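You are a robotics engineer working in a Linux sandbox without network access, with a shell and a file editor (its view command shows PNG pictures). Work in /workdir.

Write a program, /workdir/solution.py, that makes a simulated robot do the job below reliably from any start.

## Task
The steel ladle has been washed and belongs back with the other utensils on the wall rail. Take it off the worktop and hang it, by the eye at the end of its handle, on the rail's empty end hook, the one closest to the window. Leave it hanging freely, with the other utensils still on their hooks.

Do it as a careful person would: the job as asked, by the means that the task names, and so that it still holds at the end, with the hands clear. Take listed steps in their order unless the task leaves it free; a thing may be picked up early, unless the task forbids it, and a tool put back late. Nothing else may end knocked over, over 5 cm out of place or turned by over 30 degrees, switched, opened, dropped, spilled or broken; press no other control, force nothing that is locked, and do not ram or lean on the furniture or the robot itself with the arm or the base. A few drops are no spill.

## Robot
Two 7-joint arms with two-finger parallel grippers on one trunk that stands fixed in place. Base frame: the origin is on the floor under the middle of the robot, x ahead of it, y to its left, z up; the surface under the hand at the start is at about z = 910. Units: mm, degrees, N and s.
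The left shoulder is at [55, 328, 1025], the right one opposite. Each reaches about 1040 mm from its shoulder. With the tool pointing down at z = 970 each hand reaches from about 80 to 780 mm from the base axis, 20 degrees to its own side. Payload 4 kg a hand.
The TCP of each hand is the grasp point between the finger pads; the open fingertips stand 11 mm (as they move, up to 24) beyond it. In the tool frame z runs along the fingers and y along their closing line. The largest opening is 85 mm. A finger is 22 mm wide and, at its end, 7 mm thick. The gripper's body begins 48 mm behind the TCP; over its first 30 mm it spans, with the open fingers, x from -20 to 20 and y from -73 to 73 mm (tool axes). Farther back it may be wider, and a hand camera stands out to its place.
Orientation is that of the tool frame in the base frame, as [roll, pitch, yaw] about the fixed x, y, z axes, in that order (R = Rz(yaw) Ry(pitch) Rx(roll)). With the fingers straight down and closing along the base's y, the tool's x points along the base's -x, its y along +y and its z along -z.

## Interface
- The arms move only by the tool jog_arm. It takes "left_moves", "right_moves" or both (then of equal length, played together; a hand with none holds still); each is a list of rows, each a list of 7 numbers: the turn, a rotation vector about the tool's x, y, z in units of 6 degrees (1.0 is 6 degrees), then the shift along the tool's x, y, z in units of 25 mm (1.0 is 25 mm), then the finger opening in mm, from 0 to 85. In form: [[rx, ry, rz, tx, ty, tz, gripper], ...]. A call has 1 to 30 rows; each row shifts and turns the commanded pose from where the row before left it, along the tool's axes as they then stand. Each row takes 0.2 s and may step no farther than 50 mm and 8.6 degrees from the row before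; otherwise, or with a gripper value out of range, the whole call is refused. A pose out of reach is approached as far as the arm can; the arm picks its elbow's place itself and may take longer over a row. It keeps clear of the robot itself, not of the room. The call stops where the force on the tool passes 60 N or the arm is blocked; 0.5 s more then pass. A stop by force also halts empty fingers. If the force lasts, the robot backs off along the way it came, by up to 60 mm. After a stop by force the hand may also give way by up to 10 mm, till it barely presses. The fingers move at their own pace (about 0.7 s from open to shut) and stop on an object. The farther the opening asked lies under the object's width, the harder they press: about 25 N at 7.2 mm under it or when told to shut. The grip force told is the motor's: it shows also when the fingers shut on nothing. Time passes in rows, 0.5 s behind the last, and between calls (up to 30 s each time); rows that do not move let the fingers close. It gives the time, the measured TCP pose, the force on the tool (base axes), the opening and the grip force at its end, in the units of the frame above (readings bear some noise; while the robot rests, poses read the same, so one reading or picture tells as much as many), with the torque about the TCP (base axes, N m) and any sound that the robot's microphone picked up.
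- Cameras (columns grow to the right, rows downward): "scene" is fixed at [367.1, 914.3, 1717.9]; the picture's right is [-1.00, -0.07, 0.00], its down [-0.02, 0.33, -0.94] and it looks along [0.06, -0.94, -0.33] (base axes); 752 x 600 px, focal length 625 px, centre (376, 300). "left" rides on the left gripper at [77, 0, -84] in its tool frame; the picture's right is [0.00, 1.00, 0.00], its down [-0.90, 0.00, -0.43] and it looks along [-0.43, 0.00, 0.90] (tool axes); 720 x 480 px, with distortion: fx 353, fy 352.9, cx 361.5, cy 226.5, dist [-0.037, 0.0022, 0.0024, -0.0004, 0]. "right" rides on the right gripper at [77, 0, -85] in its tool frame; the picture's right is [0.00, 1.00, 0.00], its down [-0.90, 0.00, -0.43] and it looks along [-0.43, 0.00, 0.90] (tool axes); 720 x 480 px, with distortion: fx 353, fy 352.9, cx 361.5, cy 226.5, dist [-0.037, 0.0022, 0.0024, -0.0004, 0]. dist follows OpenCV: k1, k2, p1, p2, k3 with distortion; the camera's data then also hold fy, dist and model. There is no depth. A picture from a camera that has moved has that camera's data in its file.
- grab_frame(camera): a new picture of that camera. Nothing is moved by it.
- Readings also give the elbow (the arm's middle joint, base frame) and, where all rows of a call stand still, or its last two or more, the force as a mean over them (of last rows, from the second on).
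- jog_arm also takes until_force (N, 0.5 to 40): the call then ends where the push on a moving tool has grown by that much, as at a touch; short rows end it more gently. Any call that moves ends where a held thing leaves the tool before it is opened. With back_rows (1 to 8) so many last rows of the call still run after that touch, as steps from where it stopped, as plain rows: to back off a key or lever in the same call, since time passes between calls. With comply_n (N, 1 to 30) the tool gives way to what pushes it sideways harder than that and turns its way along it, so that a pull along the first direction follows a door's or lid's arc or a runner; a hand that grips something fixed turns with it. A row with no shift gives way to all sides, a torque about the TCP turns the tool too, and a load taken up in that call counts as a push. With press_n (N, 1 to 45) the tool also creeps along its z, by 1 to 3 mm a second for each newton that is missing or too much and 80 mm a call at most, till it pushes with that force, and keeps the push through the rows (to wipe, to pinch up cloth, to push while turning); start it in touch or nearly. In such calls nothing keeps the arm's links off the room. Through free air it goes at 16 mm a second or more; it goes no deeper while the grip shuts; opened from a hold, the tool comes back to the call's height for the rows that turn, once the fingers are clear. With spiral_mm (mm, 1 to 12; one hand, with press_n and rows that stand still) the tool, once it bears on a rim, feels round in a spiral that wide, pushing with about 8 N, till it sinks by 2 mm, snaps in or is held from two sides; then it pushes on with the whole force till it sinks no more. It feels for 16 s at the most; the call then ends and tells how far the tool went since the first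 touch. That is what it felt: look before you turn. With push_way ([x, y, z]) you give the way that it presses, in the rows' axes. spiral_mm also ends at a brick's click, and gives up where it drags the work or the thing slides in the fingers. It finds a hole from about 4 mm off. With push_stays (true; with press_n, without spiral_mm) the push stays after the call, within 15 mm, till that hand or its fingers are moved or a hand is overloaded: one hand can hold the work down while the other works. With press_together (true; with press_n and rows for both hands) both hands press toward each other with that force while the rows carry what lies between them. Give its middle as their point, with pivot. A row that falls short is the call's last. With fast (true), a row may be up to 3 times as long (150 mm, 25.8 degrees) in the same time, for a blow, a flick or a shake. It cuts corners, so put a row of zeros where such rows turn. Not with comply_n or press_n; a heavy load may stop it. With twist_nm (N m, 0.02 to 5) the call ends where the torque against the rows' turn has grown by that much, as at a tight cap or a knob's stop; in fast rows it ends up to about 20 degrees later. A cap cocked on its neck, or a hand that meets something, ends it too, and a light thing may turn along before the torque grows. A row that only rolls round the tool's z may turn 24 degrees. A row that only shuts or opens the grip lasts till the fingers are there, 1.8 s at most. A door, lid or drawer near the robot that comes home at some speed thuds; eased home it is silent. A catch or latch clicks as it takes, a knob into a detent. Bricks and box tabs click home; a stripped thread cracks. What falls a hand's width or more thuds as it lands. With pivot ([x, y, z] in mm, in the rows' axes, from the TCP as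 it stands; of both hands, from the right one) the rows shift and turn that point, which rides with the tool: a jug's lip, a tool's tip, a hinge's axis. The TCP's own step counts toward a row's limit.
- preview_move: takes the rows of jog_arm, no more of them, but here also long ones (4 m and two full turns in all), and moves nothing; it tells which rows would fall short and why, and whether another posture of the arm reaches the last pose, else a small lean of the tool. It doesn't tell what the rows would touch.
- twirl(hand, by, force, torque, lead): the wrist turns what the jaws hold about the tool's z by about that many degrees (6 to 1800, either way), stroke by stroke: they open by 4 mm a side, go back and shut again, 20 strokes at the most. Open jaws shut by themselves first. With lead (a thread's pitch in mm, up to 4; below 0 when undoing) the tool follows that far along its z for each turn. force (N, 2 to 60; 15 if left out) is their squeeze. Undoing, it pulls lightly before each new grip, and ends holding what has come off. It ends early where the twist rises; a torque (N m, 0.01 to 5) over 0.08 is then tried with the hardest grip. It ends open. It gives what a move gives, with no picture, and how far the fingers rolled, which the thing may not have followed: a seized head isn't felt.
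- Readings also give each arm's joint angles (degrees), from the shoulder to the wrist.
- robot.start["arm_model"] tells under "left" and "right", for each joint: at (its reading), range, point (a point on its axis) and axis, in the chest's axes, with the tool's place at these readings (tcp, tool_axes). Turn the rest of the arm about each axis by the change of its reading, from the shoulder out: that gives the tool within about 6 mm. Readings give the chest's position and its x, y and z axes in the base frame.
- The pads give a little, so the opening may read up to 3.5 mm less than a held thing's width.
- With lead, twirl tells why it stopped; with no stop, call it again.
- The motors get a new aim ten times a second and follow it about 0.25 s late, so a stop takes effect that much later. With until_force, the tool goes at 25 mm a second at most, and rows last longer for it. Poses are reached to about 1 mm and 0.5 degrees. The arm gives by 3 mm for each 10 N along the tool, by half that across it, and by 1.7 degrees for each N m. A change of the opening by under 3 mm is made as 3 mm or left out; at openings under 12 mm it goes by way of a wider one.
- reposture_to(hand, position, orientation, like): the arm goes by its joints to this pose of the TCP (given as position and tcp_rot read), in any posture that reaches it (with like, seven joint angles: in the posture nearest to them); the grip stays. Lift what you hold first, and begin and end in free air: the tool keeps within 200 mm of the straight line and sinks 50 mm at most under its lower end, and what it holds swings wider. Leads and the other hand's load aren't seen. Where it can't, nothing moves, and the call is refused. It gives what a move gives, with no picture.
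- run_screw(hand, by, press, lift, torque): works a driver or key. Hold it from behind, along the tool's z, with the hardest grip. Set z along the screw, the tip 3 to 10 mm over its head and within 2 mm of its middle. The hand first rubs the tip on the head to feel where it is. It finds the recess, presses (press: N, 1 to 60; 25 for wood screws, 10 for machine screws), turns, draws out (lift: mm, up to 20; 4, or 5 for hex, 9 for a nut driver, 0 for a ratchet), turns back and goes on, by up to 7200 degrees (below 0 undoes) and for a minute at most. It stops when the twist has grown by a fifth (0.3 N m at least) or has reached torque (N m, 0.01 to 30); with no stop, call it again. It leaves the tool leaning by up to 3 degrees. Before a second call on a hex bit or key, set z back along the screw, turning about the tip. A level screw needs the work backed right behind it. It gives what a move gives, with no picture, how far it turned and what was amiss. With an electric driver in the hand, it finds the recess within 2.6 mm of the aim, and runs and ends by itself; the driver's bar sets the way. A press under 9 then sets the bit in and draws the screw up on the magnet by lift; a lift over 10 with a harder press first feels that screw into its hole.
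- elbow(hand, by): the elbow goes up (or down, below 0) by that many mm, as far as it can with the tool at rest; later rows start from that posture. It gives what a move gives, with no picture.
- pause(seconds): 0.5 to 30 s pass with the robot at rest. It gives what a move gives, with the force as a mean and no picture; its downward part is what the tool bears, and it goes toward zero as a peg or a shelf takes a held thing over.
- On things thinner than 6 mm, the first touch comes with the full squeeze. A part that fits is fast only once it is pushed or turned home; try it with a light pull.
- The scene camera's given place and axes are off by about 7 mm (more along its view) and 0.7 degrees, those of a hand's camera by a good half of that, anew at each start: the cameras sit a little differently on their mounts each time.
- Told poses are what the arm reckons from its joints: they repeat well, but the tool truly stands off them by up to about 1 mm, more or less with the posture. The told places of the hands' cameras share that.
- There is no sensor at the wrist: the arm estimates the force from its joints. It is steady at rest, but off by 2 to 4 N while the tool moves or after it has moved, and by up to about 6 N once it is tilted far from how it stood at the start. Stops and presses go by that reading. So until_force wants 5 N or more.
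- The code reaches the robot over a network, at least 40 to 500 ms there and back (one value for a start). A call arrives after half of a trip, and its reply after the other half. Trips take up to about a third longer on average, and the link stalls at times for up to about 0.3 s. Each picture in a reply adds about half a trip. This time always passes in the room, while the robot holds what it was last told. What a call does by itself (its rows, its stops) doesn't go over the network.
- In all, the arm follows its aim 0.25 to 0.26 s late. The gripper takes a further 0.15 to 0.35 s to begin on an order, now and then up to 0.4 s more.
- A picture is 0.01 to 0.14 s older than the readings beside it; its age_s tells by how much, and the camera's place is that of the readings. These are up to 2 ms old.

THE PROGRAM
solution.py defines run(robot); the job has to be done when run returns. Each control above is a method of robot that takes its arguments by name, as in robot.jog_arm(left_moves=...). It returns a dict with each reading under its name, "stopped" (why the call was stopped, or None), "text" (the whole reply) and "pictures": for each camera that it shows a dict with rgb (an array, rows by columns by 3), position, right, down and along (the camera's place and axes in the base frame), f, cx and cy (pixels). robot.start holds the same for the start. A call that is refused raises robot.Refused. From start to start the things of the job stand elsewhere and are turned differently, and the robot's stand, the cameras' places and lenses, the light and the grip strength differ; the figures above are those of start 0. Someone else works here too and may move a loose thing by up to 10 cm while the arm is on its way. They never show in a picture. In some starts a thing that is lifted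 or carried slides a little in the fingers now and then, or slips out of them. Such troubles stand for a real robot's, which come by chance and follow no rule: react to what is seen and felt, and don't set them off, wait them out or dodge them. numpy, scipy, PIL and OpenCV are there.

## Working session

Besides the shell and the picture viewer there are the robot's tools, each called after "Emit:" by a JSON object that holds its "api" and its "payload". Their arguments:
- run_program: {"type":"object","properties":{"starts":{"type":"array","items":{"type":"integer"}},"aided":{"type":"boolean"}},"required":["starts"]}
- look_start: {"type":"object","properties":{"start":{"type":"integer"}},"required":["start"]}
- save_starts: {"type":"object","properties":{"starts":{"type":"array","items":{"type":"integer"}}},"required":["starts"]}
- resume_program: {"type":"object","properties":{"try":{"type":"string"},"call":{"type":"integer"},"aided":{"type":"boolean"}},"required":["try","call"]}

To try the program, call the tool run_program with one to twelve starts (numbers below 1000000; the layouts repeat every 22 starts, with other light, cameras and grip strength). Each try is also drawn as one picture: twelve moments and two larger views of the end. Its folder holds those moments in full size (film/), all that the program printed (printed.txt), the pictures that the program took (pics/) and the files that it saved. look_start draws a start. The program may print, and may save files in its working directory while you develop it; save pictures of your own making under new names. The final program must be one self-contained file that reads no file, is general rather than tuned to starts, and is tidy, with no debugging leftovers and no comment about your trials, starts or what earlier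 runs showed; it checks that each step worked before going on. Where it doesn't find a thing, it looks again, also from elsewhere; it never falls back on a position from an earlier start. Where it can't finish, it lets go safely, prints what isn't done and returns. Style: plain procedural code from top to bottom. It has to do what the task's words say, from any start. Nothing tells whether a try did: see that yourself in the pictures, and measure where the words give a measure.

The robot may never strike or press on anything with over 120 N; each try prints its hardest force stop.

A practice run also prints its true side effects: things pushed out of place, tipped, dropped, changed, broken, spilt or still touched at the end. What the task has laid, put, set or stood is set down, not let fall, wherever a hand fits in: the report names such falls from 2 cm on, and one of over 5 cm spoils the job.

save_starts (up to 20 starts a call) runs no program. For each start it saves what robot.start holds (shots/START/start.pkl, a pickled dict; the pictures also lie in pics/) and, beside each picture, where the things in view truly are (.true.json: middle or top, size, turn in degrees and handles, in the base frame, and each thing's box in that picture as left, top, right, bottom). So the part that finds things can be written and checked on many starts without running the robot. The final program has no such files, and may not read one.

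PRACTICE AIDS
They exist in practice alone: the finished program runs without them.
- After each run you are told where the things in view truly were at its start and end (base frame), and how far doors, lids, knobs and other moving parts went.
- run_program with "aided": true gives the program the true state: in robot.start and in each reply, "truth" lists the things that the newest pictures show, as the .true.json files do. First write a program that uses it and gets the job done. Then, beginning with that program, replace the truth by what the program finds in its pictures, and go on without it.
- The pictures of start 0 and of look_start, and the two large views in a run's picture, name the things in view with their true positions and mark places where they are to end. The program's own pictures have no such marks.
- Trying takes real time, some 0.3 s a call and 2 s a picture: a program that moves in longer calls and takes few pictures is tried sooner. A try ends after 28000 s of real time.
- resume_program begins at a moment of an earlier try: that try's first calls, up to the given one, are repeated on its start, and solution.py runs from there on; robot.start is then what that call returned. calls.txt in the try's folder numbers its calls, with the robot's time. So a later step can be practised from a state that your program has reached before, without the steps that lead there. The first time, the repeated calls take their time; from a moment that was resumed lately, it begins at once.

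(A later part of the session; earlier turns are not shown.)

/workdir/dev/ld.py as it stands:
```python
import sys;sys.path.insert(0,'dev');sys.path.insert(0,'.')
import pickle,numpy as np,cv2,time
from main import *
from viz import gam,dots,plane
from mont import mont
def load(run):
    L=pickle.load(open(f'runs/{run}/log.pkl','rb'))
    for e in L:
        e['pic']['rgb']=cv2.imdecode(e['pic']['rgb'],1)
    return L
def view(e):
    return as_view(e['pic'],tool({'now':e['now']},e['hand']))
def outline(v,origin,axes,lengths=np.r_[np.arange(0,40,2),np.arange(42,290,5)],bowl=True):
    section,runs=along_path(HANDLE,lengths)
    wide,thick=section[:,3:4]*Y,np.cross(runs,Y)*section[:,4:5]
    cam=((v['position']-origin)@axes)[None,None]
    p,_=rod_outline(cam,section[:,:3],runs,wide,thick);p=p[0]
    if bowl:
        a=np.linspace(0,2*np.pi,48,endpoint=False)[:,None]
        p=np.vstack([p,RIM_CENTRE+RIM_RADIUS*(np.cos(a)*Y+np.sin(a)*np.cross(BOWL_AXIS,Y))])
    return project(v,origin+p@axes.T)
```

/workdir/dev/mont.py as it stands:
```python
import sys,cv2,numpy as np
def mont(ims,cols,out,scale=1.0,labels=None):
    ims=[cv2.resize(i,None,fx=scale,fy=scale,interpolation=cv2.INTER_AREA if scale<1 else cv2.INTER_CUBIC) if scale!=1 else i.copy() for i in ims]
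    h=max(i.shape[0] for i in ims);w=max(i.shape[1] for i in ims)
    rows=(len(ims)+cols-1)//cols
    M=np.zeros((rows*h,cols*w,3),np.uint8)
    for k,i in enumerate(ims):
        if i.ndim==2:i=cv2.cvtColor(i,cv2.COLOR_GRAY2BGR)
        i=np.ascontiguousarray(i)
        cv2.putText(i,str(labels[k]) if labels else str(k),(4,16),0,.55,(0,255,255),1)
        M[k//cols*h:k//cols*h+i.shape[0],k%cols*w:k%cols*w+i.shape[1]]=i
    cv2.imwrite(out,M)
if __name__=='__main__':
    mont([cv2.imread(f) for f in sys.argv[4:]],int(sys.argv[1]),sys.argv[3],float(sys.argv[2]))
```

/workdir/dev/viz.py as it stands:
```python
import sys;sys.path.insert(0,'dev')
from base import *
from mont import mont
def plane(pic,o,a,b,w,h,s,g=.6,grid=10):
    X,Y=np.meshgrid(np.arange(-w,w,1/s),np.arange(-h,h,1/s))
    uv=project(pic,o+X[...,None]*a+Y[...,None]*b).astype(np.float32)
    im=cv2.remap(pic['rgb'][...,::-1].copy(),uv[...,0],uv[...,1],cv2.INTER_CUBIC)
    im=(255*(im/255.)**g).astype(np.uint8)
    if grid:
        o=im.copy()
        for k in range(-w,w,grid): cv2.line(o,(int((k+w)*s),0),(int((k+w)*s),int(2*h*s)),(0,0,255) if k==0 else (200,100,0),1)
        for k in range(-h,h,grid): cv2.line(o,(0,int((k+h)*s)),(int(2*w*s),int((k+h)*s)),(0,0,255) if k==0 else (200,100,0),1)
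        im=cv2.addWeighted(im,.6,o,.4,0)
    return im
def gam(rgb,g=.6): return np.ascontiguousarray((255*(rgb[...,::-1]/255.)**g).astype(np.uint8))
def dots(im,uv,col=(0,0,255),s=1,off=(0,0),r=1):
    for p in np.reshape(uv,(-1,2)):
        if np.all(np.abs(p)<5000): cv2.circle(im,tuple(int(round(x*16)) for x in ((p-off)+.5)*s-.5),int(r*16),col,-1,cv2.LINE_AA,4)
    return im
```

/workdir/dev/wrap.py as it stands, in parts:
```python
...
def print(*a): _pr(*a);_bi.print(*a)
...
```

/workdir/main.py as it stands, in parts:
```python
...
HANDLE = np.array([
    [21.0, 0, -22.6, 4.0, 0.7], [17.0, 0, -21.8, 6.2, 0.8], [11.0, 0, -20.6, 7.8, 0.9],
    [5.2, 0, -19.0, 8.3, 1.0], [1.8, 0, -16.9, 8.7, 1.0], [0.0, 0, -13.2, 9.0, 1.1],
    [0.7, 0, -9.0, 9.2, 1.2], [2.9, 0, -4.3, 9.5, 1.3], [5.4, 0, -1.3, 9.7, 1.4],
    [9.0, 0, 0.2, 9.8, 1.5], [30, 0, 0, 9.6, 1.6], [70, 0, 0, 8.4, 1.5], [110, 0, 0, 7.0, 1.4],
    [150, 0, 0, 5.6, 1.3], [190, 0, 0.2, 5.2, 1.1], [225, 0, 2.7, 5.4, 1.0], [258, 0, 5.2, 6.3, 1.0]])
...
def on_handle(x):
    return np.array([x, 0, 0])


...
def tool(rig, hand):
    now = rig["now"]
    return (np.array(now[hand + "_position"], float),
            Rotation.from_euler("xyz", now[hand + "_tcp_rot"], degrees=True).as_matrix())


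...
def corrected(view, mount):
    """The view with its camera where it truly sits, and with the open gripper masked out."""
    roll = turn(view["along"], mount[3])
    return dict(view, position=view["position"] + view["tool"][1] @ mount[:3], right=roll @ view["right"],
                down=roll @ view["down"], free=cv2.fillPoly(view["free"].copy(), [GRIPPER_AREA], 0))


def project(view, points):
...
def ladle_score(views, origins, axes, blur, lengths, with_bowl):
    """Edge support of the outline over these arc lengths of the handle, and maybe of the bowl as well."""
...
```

View /workdir/runs/010_start5/film.png

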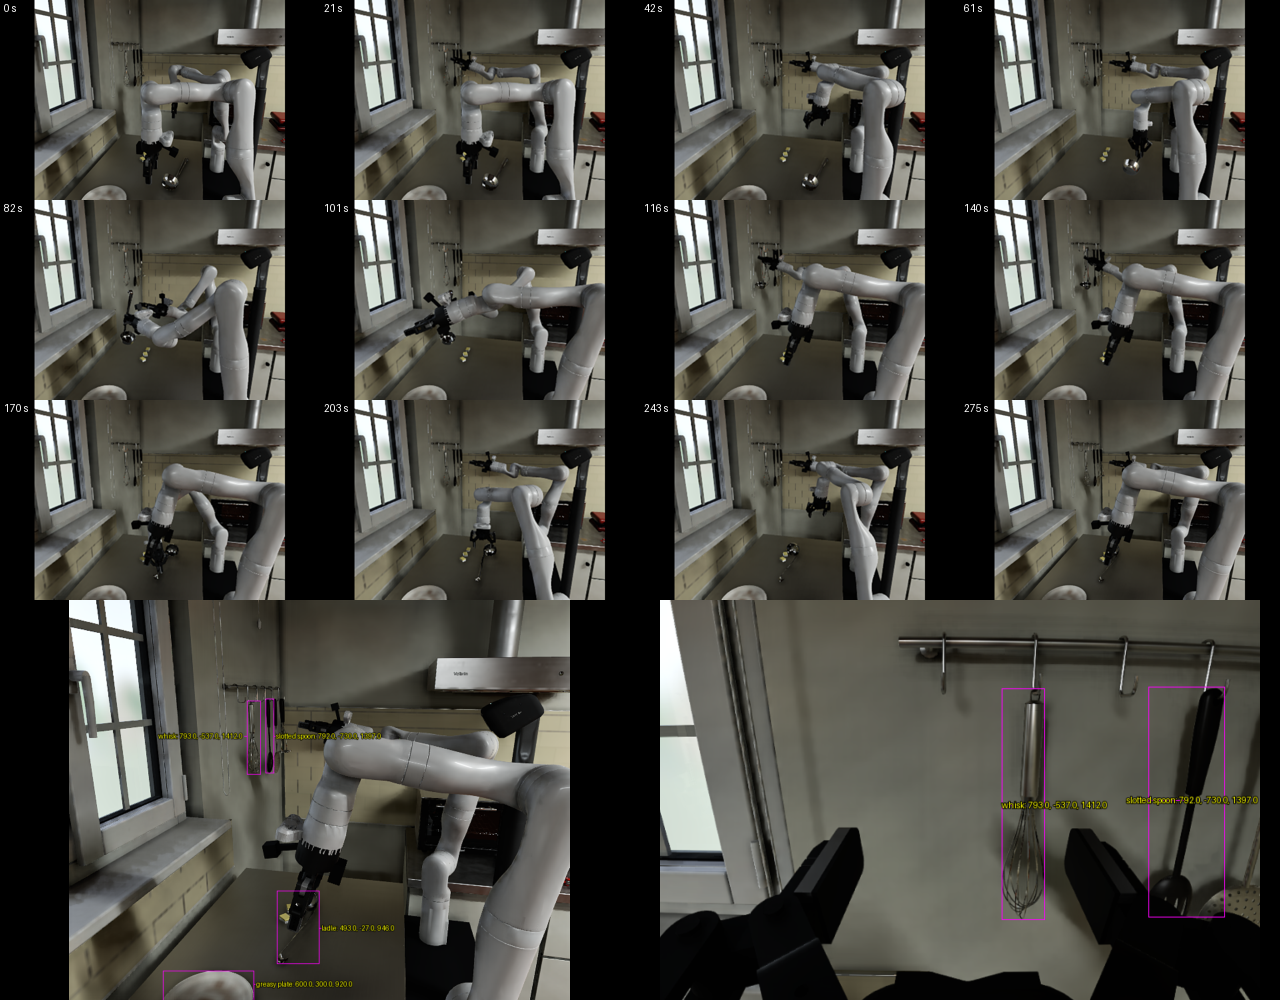

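```bash
cd /workdir && cat > dev/t5.py <<'E'
from ld import *
run=sys.argv[1];idx=[int(i) for i in sys.argv[2].split(',')];crop=len(sys.argv)>3
L=load(run);ims=[]
for i in idx:
    e=L[i];v=corrected(view(e),e['mount'][e['hand']]);im=gam(v['rgb'])
    hs=[(h,x) for h,x in e['held'].items() if x]
    s=1;off=np.zeros(2)
    if crop:
        s=3;off=np.array([280,10]);im=cv2.resize(im[10:250,280:440],None,fx=s,fy=s,interpolation=cv2.INTER_CUBIC)
    if hs:
        h,(o,a)=hs[-1];p,R=tool({'now':e['now']},h)
        dots(im,outline(v,p+R@o,R@a),s=s,off=off)
    ims.append(im)
mont(ims,4 if crop else 2,'pics/a.png',labels=idx)
E
python3 dev/t5.py 010_start5 8,9,10,11,12,13
```

```text
(no output)
```

View /workdir/pics/a.png

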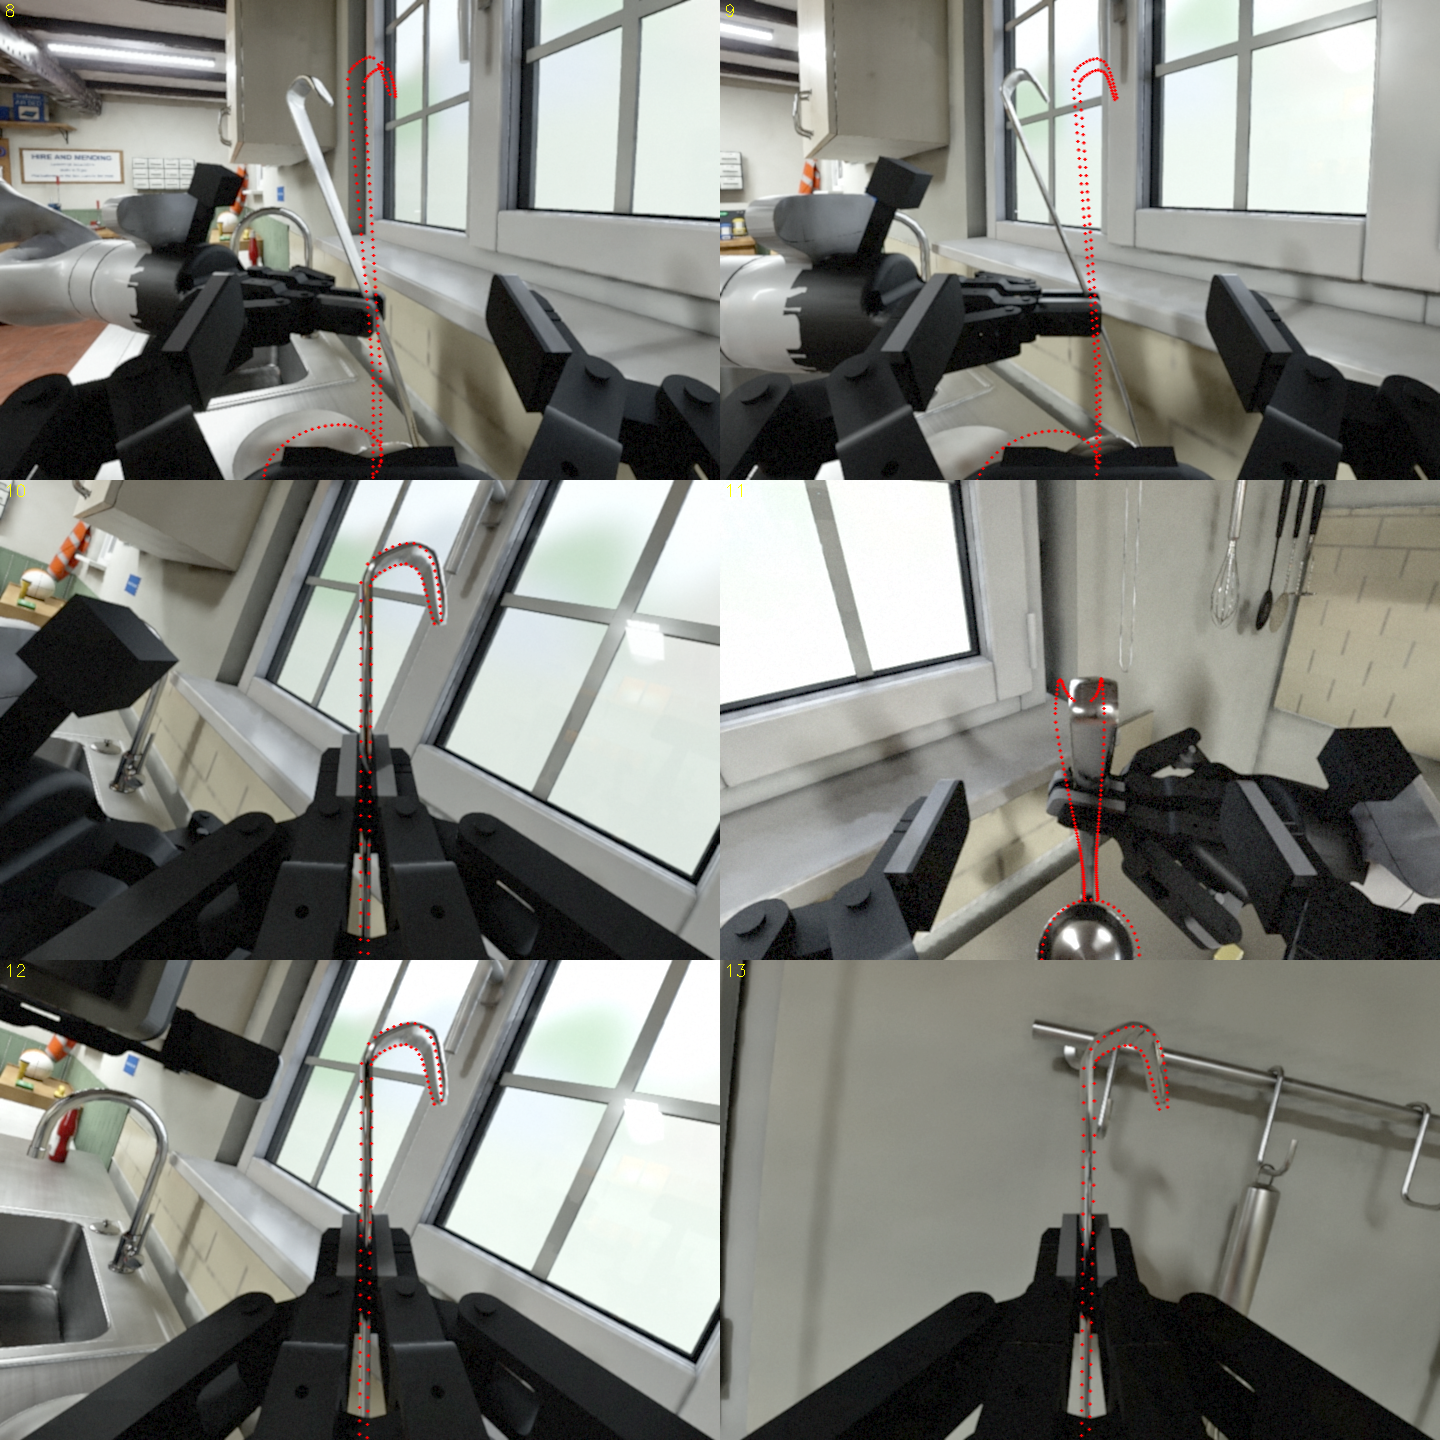

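```bash
cd /workdir && sed -i 's/off=np.array(\[280,10\]);im=cv2.resize(im\[10:250,280:440\]/off=np.array([330,30]);im=cv2.resize(im[30:270,330:490]/' dev/t5.py && python3 dev/t5.py 010_start5 12,14,15,16,19,20,23,24 c; grep -E "fit_held|eye|pic|hook" runs/010_start16/trace.txt | cut -c1-150 | head -50
```

```text
   #5 pic 0 right {'centre': [405.0, 9.0, 954.0], 'yaw': -95.0, 'tilt': 0}
   #7 pic 1 right {'centre': [405.0, 9.0, 954.0], 'yaw': -95.0, 'tilt': 0}
   #9 pic 2 right {'centre': [405.0, 9.0, 954.0], 'yaw': -95.0, 'tilt': 0}
   search_hook [[841.17, -428.79, 1554.41], 0.65] 2.0s
   #11 pic 3 right {'centre': [405.0, 9.0, 954.0], 'yaw': -95.0, 'tilt': 0}
   #13 pic 4 right {'centre': [405.0, 9.0, 954.0], 'yaw': -95.0, 'tilt': 0}
   #15 pic 5 right {'centre': [405.0, 9.0, 954.0], 'yaw': -95.0, 'tilt': 0}
   refine_hook [[842.72, -429.44, 1553.93], 0.6] 0.2s
   #21 pic 6 left {'centre': [405.0, 9.0, 954.0], 'yaw': -95.0, 'tilt': 0}
   #24 pic 7 left {'centre': [405.0, 9.0, 954.0], 'yaw': -95.0, 'tilt': 0}
   #37 pic 8 right {'centre': [560.0, 46.0, 1222.0], 'yaw': -43.0, 'tilt': 103}
   #39 pic 9 right {'centre': [560.0, 46.0, 1222.0], 'yaw': -43.0, 'tilt': 103}
   fit_held [[550.55, 62.76, 1373.92], [175.7, 70.1, -47.2], 0.55] 0.3s
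   #43 pic 10 right {'centre': [560.0, 46.0, 1222.0], 'yaw': -43.0, 'tilt': 103}
   fit_held [[550.42, 61.1, 1373.58], [176.3, 70.3, -45.5], 0.73] 0.2s
   #47 pic 11 left {'centre': [561.0, 45.0, 1221.0], 'yaw': -44.0, 'tilt': 103}
   #48 pic 12 right {'centre': [561.0, 45.0, 1221.0], 'yaw': -44.0, 'tilt': 103}
   fit_held [[547.6, 57.52, 1371.81], [177.4, 70.1, -42.7], 0.56] 0.4s
   #53 pic 13 right {'centre': [752.0, -409.0, 1424.0], 'yaw': -74.0, 'tilt': 94}
   fit_held [[753.04, -415.6, 1575.83], [-177.0, 79.5, -86.4], 0.6] 0.2s
   #55 pic 14 right {'centre': [798.0, -409.0, 1428.0], 'yaw': -83.0, 'tilt': 95}
   #57 pic 15 right {'centre': [842.0, -410.0, 1427.0], 'yaw': -78.0, 'tilt': 95}
   eye [ 2.4  2.6 20.1]
   #59 pic 16 right {'centre': [842.0, -410.0, 1421.0], 'yaw': -81.0, 'tilt': 95}
   #62 pic 17 right {'centre': [752.0, -409.0, 1427.0], 'yaw': -79.0, 'tilt': 94}
   fit_held [[753.58, -414.69, 1579.35], [-176.9, 79.4, -87.0], 0.56] 0.2s
   #64 pic 18 right {'centre': [796.0, -410.0, 1429.0], 'yaw': -85.0, 'tilt': 95}
   #66 pic 19 right {'centre': [841.0, -410.0, 1429.0], 'yaw': -87.0, 'tilt': 95}
   eye [ 1.   1.8 18.6]
   #68 pic 20 right {'centre': [840.0, -411.0, 1421.0], 'yaw': -89.0, 'tilt': 95}
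   #71 pic 21 right {'centre': [750.0, -409.0, 1429.0], 'yaw': -87.0, 'tilt': 95}
   fit_held [[753.02, -413.6, 1580.84], [-177.8, 79.1, -87.1], 0.58] 0.2s
   #73 pic 22 right {'centre': [796.0, -410.0, 1429.0], 'yaw': -95.0, 'tilt': 95}
   #75 pic 23 right {'centre': [839.0, -410.0, 1430.0], 'yaw': -94.0, 'tilt': 95}
   eye [ 1.3  1.6 17. ]
   #77 pic 24 right {'centre': [839.0, -411.0, 1421.0], 'yaw': -97.0, 'tilt': 95}
   #92 pic 25 left {'centre': [372.0, -41.0, 945.0], 'yaw': -90.0, 'tilt': 52}
   #95 pic 26 left {'centre': [372.0, -41.0, 945.0], 'yaw': -90.0, 'tilt': 52}
   #111 pic 27 left {'centre': [446.0, -16.0, 946.0], 'yaw': -87.0, 'tilt': 56}
   #114 pic 28 left {'centre': [446.0, -16.0, 946.0], 'yaw': -87.0, 'tilt': 56}
Not done: the ladle doesn't hang on the end hook.
```

View /workdir/pics/a.png

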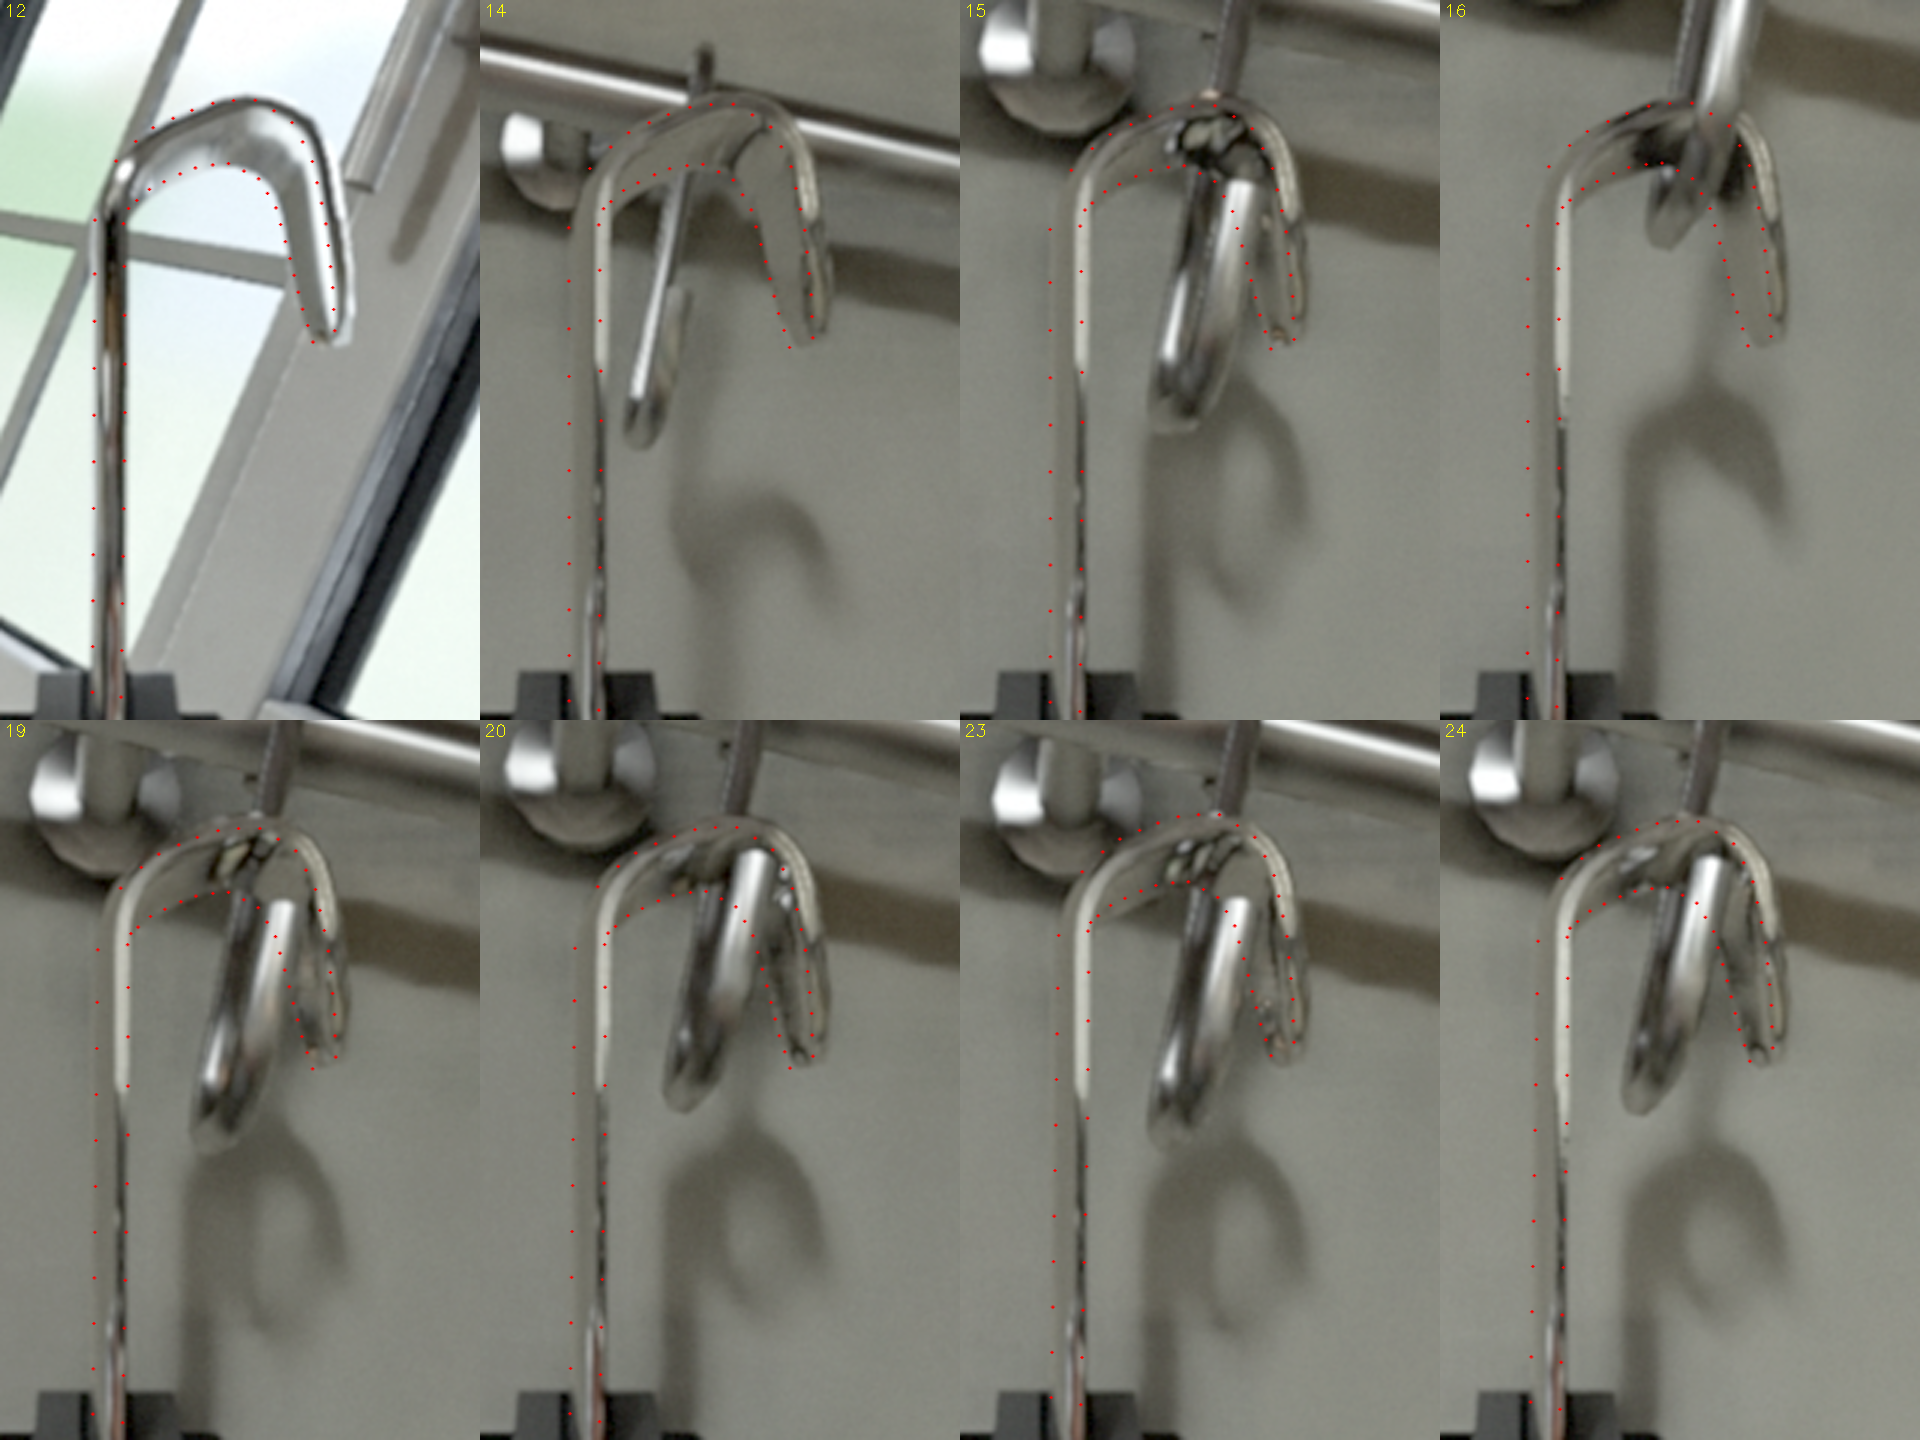

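```bash
cd /workdir && cat > dev/t6.py <<'E'
from ld import *
import main
from scipy.optimize import minimize
D=[]
for run in('010_start5','010_start16'):
    L=load(run)
    def V(i): e=L[i];return corrected(view(e),e['mount'][e['hand']])
    o,a=L[13]['held']['right'];p,R=tool({'now':L[12]['now']},'right')
    D.append(dict(views=[V(11),V(12)],pre=[V(8),V(9)],o=p+R@o,a=R@a,L=L))
    print(L[12]['mount'],o,Rotation.from_matrix(a).as_euler('xyz',degrees=True))
ims=[]
for d in D:
    for v in d['views']+d['pre']:
        c=project(v,d['o']+d['a']@np.array([22,0,-8]));s=4 if v is d['views'][1] else 6
        w=480//s;h=640//s;off=np.round(c-[w/2,h/2]).astype(int).clip(0)
        im=cv2.resize(gam(v['rgb'],.8)[off[1]:off[1]+h,off[0]:off[0]+w],None,fx=s,fy=s,interpolation=cv2.INTER_CUBIC)
        dots(im,outline(v,d['o'],d['a']),s=s,off=off);ims.append(im)
mont(ims,4,'pics/a.png')
E
python3 dev/t6.py
```

```text
{'left': array([ 0.80830519, -4.66038205,  4.16027686, -0.31632681]), 'right': array([-3.7637486 , -1.27808833, -2.45376994, -0.24922184])} [69.60287534  0.17383113 24.75036167] [ -91.68348742   17.51970645 -179.72294529]
{'left': array([ 0.10955383,  0.15411978, -0.28389694,  0.13397275]), 'right': array([ 0.96002831, -3.91134001, -1.57299205, -0.01505407])} [ 7.04771696e+01 -6.78578391e-02  2.51468846e+01] [ -92.42316654   18.63463131 -179.96791677]
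```

View /workdir/pics/a.png

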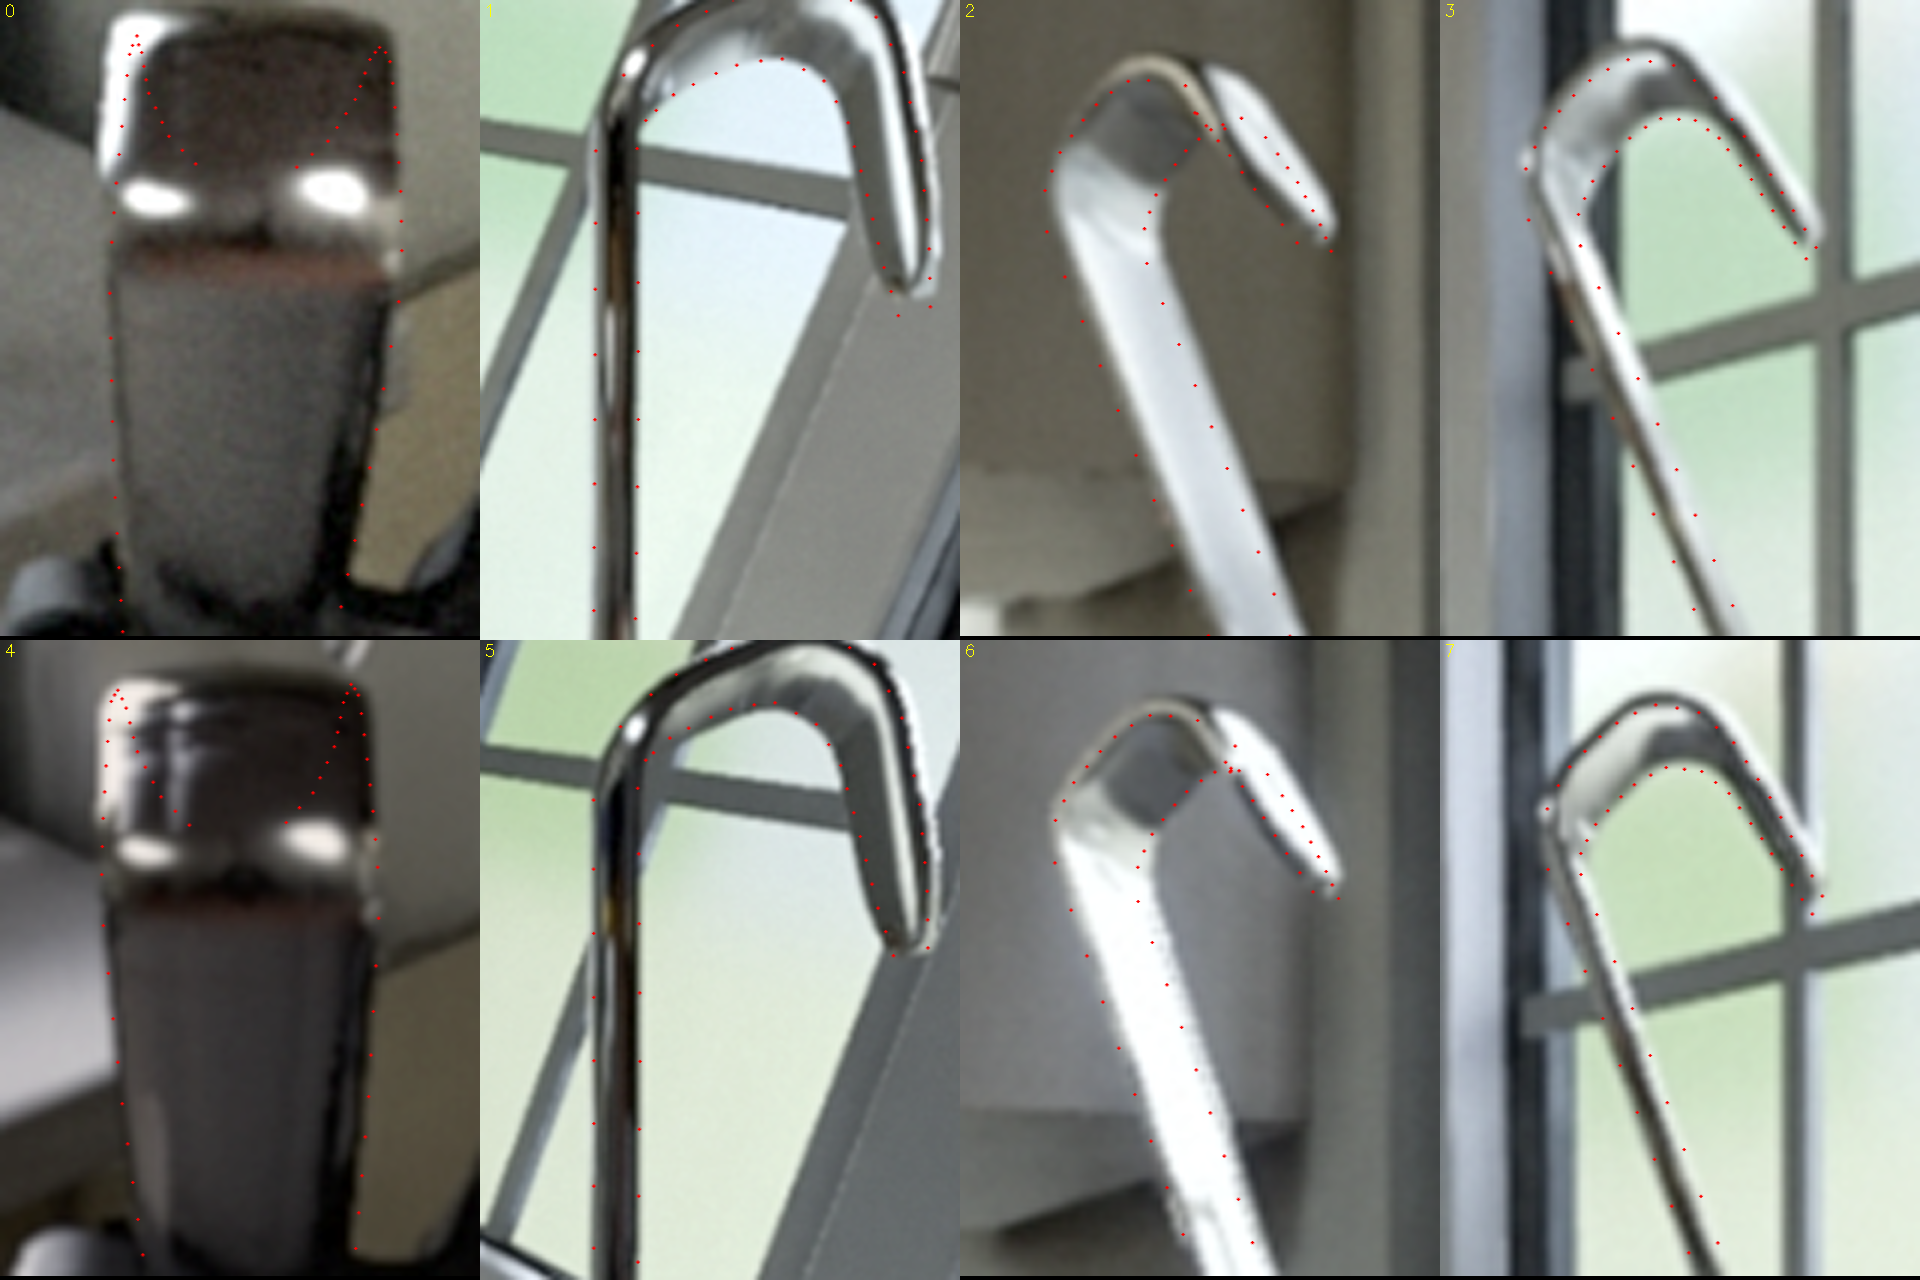

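```bash
cd /workdir && cat > dev/t7.py <<'E'
from ld import *
import main
from scipy.optimize import minimize
D=[]
for run in('010_start5','010_start16'):
    L=load(run)
    def V(i): e=L[i];return corrected(view(e),e['mount'][e['hand']])
    o,a=L[13]['held']['right'];p,R=tool({'now':L[12]['now']},'right')
    D.append(dict(views=[V(11),V(12)],o=p+R@o,a=R@a,len=np.arange(1,80,1.5)))
    D.append(dict(views=[V(8),V(9)],o=p+R@o,a=R@a,len=np.r_[np.arange(1,50,1.5),np.arange(50,150,4)]))
H0=main.HANDLE.copy()
H0[:10,3]=[4.5,7,8.8,9.7,10.1,10.2,10.2,10.1,10,9.9]
n=13
def model(x):
    H=H0.copy();d=x.reshape(n,4);H[:n,0]+=d[:,0];H[:n,2]+=d[:,1];H[:n,3]+=d[:,2];H[:n,4]+=d[:,3]*.5
    H[10:,0]=H0[10:,0];H[10:,2]=H0[10:,2]
    return H
def pose(d,r):
    t=d['a']@Rotation.from_rotvec(r[3:],degrees=True).as_matrix()
    return d['o']+d['a']@(on_handle(40)+r[:3])-t@on_handle(40),t
def f(z,blur):
    x=z[:4*n];main.HANDLE[:]=model(x);s=0
    for k,d in enumerate(D):
        o,a=pose(d,z[4*n+6*k:4*n+6*k+6]);s+=ladle_score(d['views'],o[None],a[None],blur,d['len'],False)[0]
    dd=x.reshape(n,4)
    return -s/len(D)+0.002*np.sum(x**2)+0.01*np.sum(np.diff(dd,axis=0)**2)+2e-4*np.sum(z[4*n:]**2)
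z=np.zeros(4*n+6*len(D))
def grad(z,blur):
    g=np.zeros(len(z))
    for i in range(len(z)):
        e=np.zeros(len(z));e[i]=.15;g[i]=(f(z+e,blur)-f(z-e,blur))/.3
    return g
for blur in(2,1,0):
    r=minimize(f,z,args=(blur,),jac=grad,method='L-BFGS-B',options=dict(maxiter=25));z=r.x;print(blur,r.fun)
np.set_printoptions(suppress=True);print(np.round(model(z[:4*n]),1).tolist());print(np.round(z[4*n:].reshape(-1,6),1))
main.HANDLE[:]=model(z[:4*n]);ims=[]
for k,d in enumerate(D):
    o,a=pose(d,z[4*n+6*k:4*n+6*k+6])
    for j,v in enumerate(d['views']):
        c=project(v,o+a@np.array([18,0,-8]));s=4 if (k%2==0 and j==1) else 6
        w=480//s;h=640//s;off=np.round(c-[w/2,h/2]).astype(int).clip(0)
        im=cv2.resize(gam(v['rgb'],.8)[off[1]:off[1]+h,off[0]:off[0]+w],None,fx=s,fy=s,interpolation=cv2.INTER_CUBIC)
        dots(im,outline(v,o,a),s=s,off=off);ims.append(im)
mont(ims,4,'pics/a.png',.8)
E
time python3 dev/t7.py
```

```text
2 -0.7821780842553077
1 -0.7465055454777476
0 -0.5898769460991307
[[20.8, 0.0, -22.5, 4.8, 0.8], [16.9, 0.0, -21.8, 7.3, 0.9], [11.0, 0.0, -20.6, 9.0, 1.0], [5.2, 0.0, -19.1, 9.9, 1.0], [1.7, 0.0, -17.2, 10.0, 1.1], [0.1, 0.0, -13.4, 10.0, 1.2], [0.8, 0.0, -9.2, 10.0, 1.3], [3.0, 0.0, -4.4, 10.1, 1.4], [5.4, 0.0, -1.3, 10.0, 1.5], [8.9, 0.0, 0.1, 9.9, 1.5], [30.0, 0.0, 0.0, 9.4, 1.5], [70.0, 0.0, 0.0, 8.2, 1.3], [110.0, 0.0, 0.0, 6.8, 1.2], [150.0, 0.0, 0.0, 5.6, 1.3], [190.0, 0.0, 0.2, 5.2, 1.1], [225.0, 0.0, 2.7, 5.4, 1.0], [258.0, 0.0, 5.2, 6.3, 1.0]]
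[[-0.9  0.4  0.  -0.1  0.1  1.5]
 [-1.9 -3.9  0.1 -0.  -0.8 -0.7]
 [ 0.3  0.  -0.   0.2  0.3  0.1]
 [-1.9 -4.2  0.3  2.5 -0.4 -0.6]]
real	0m43.300s
user	0m48.367s
sys	0m0.152s
```

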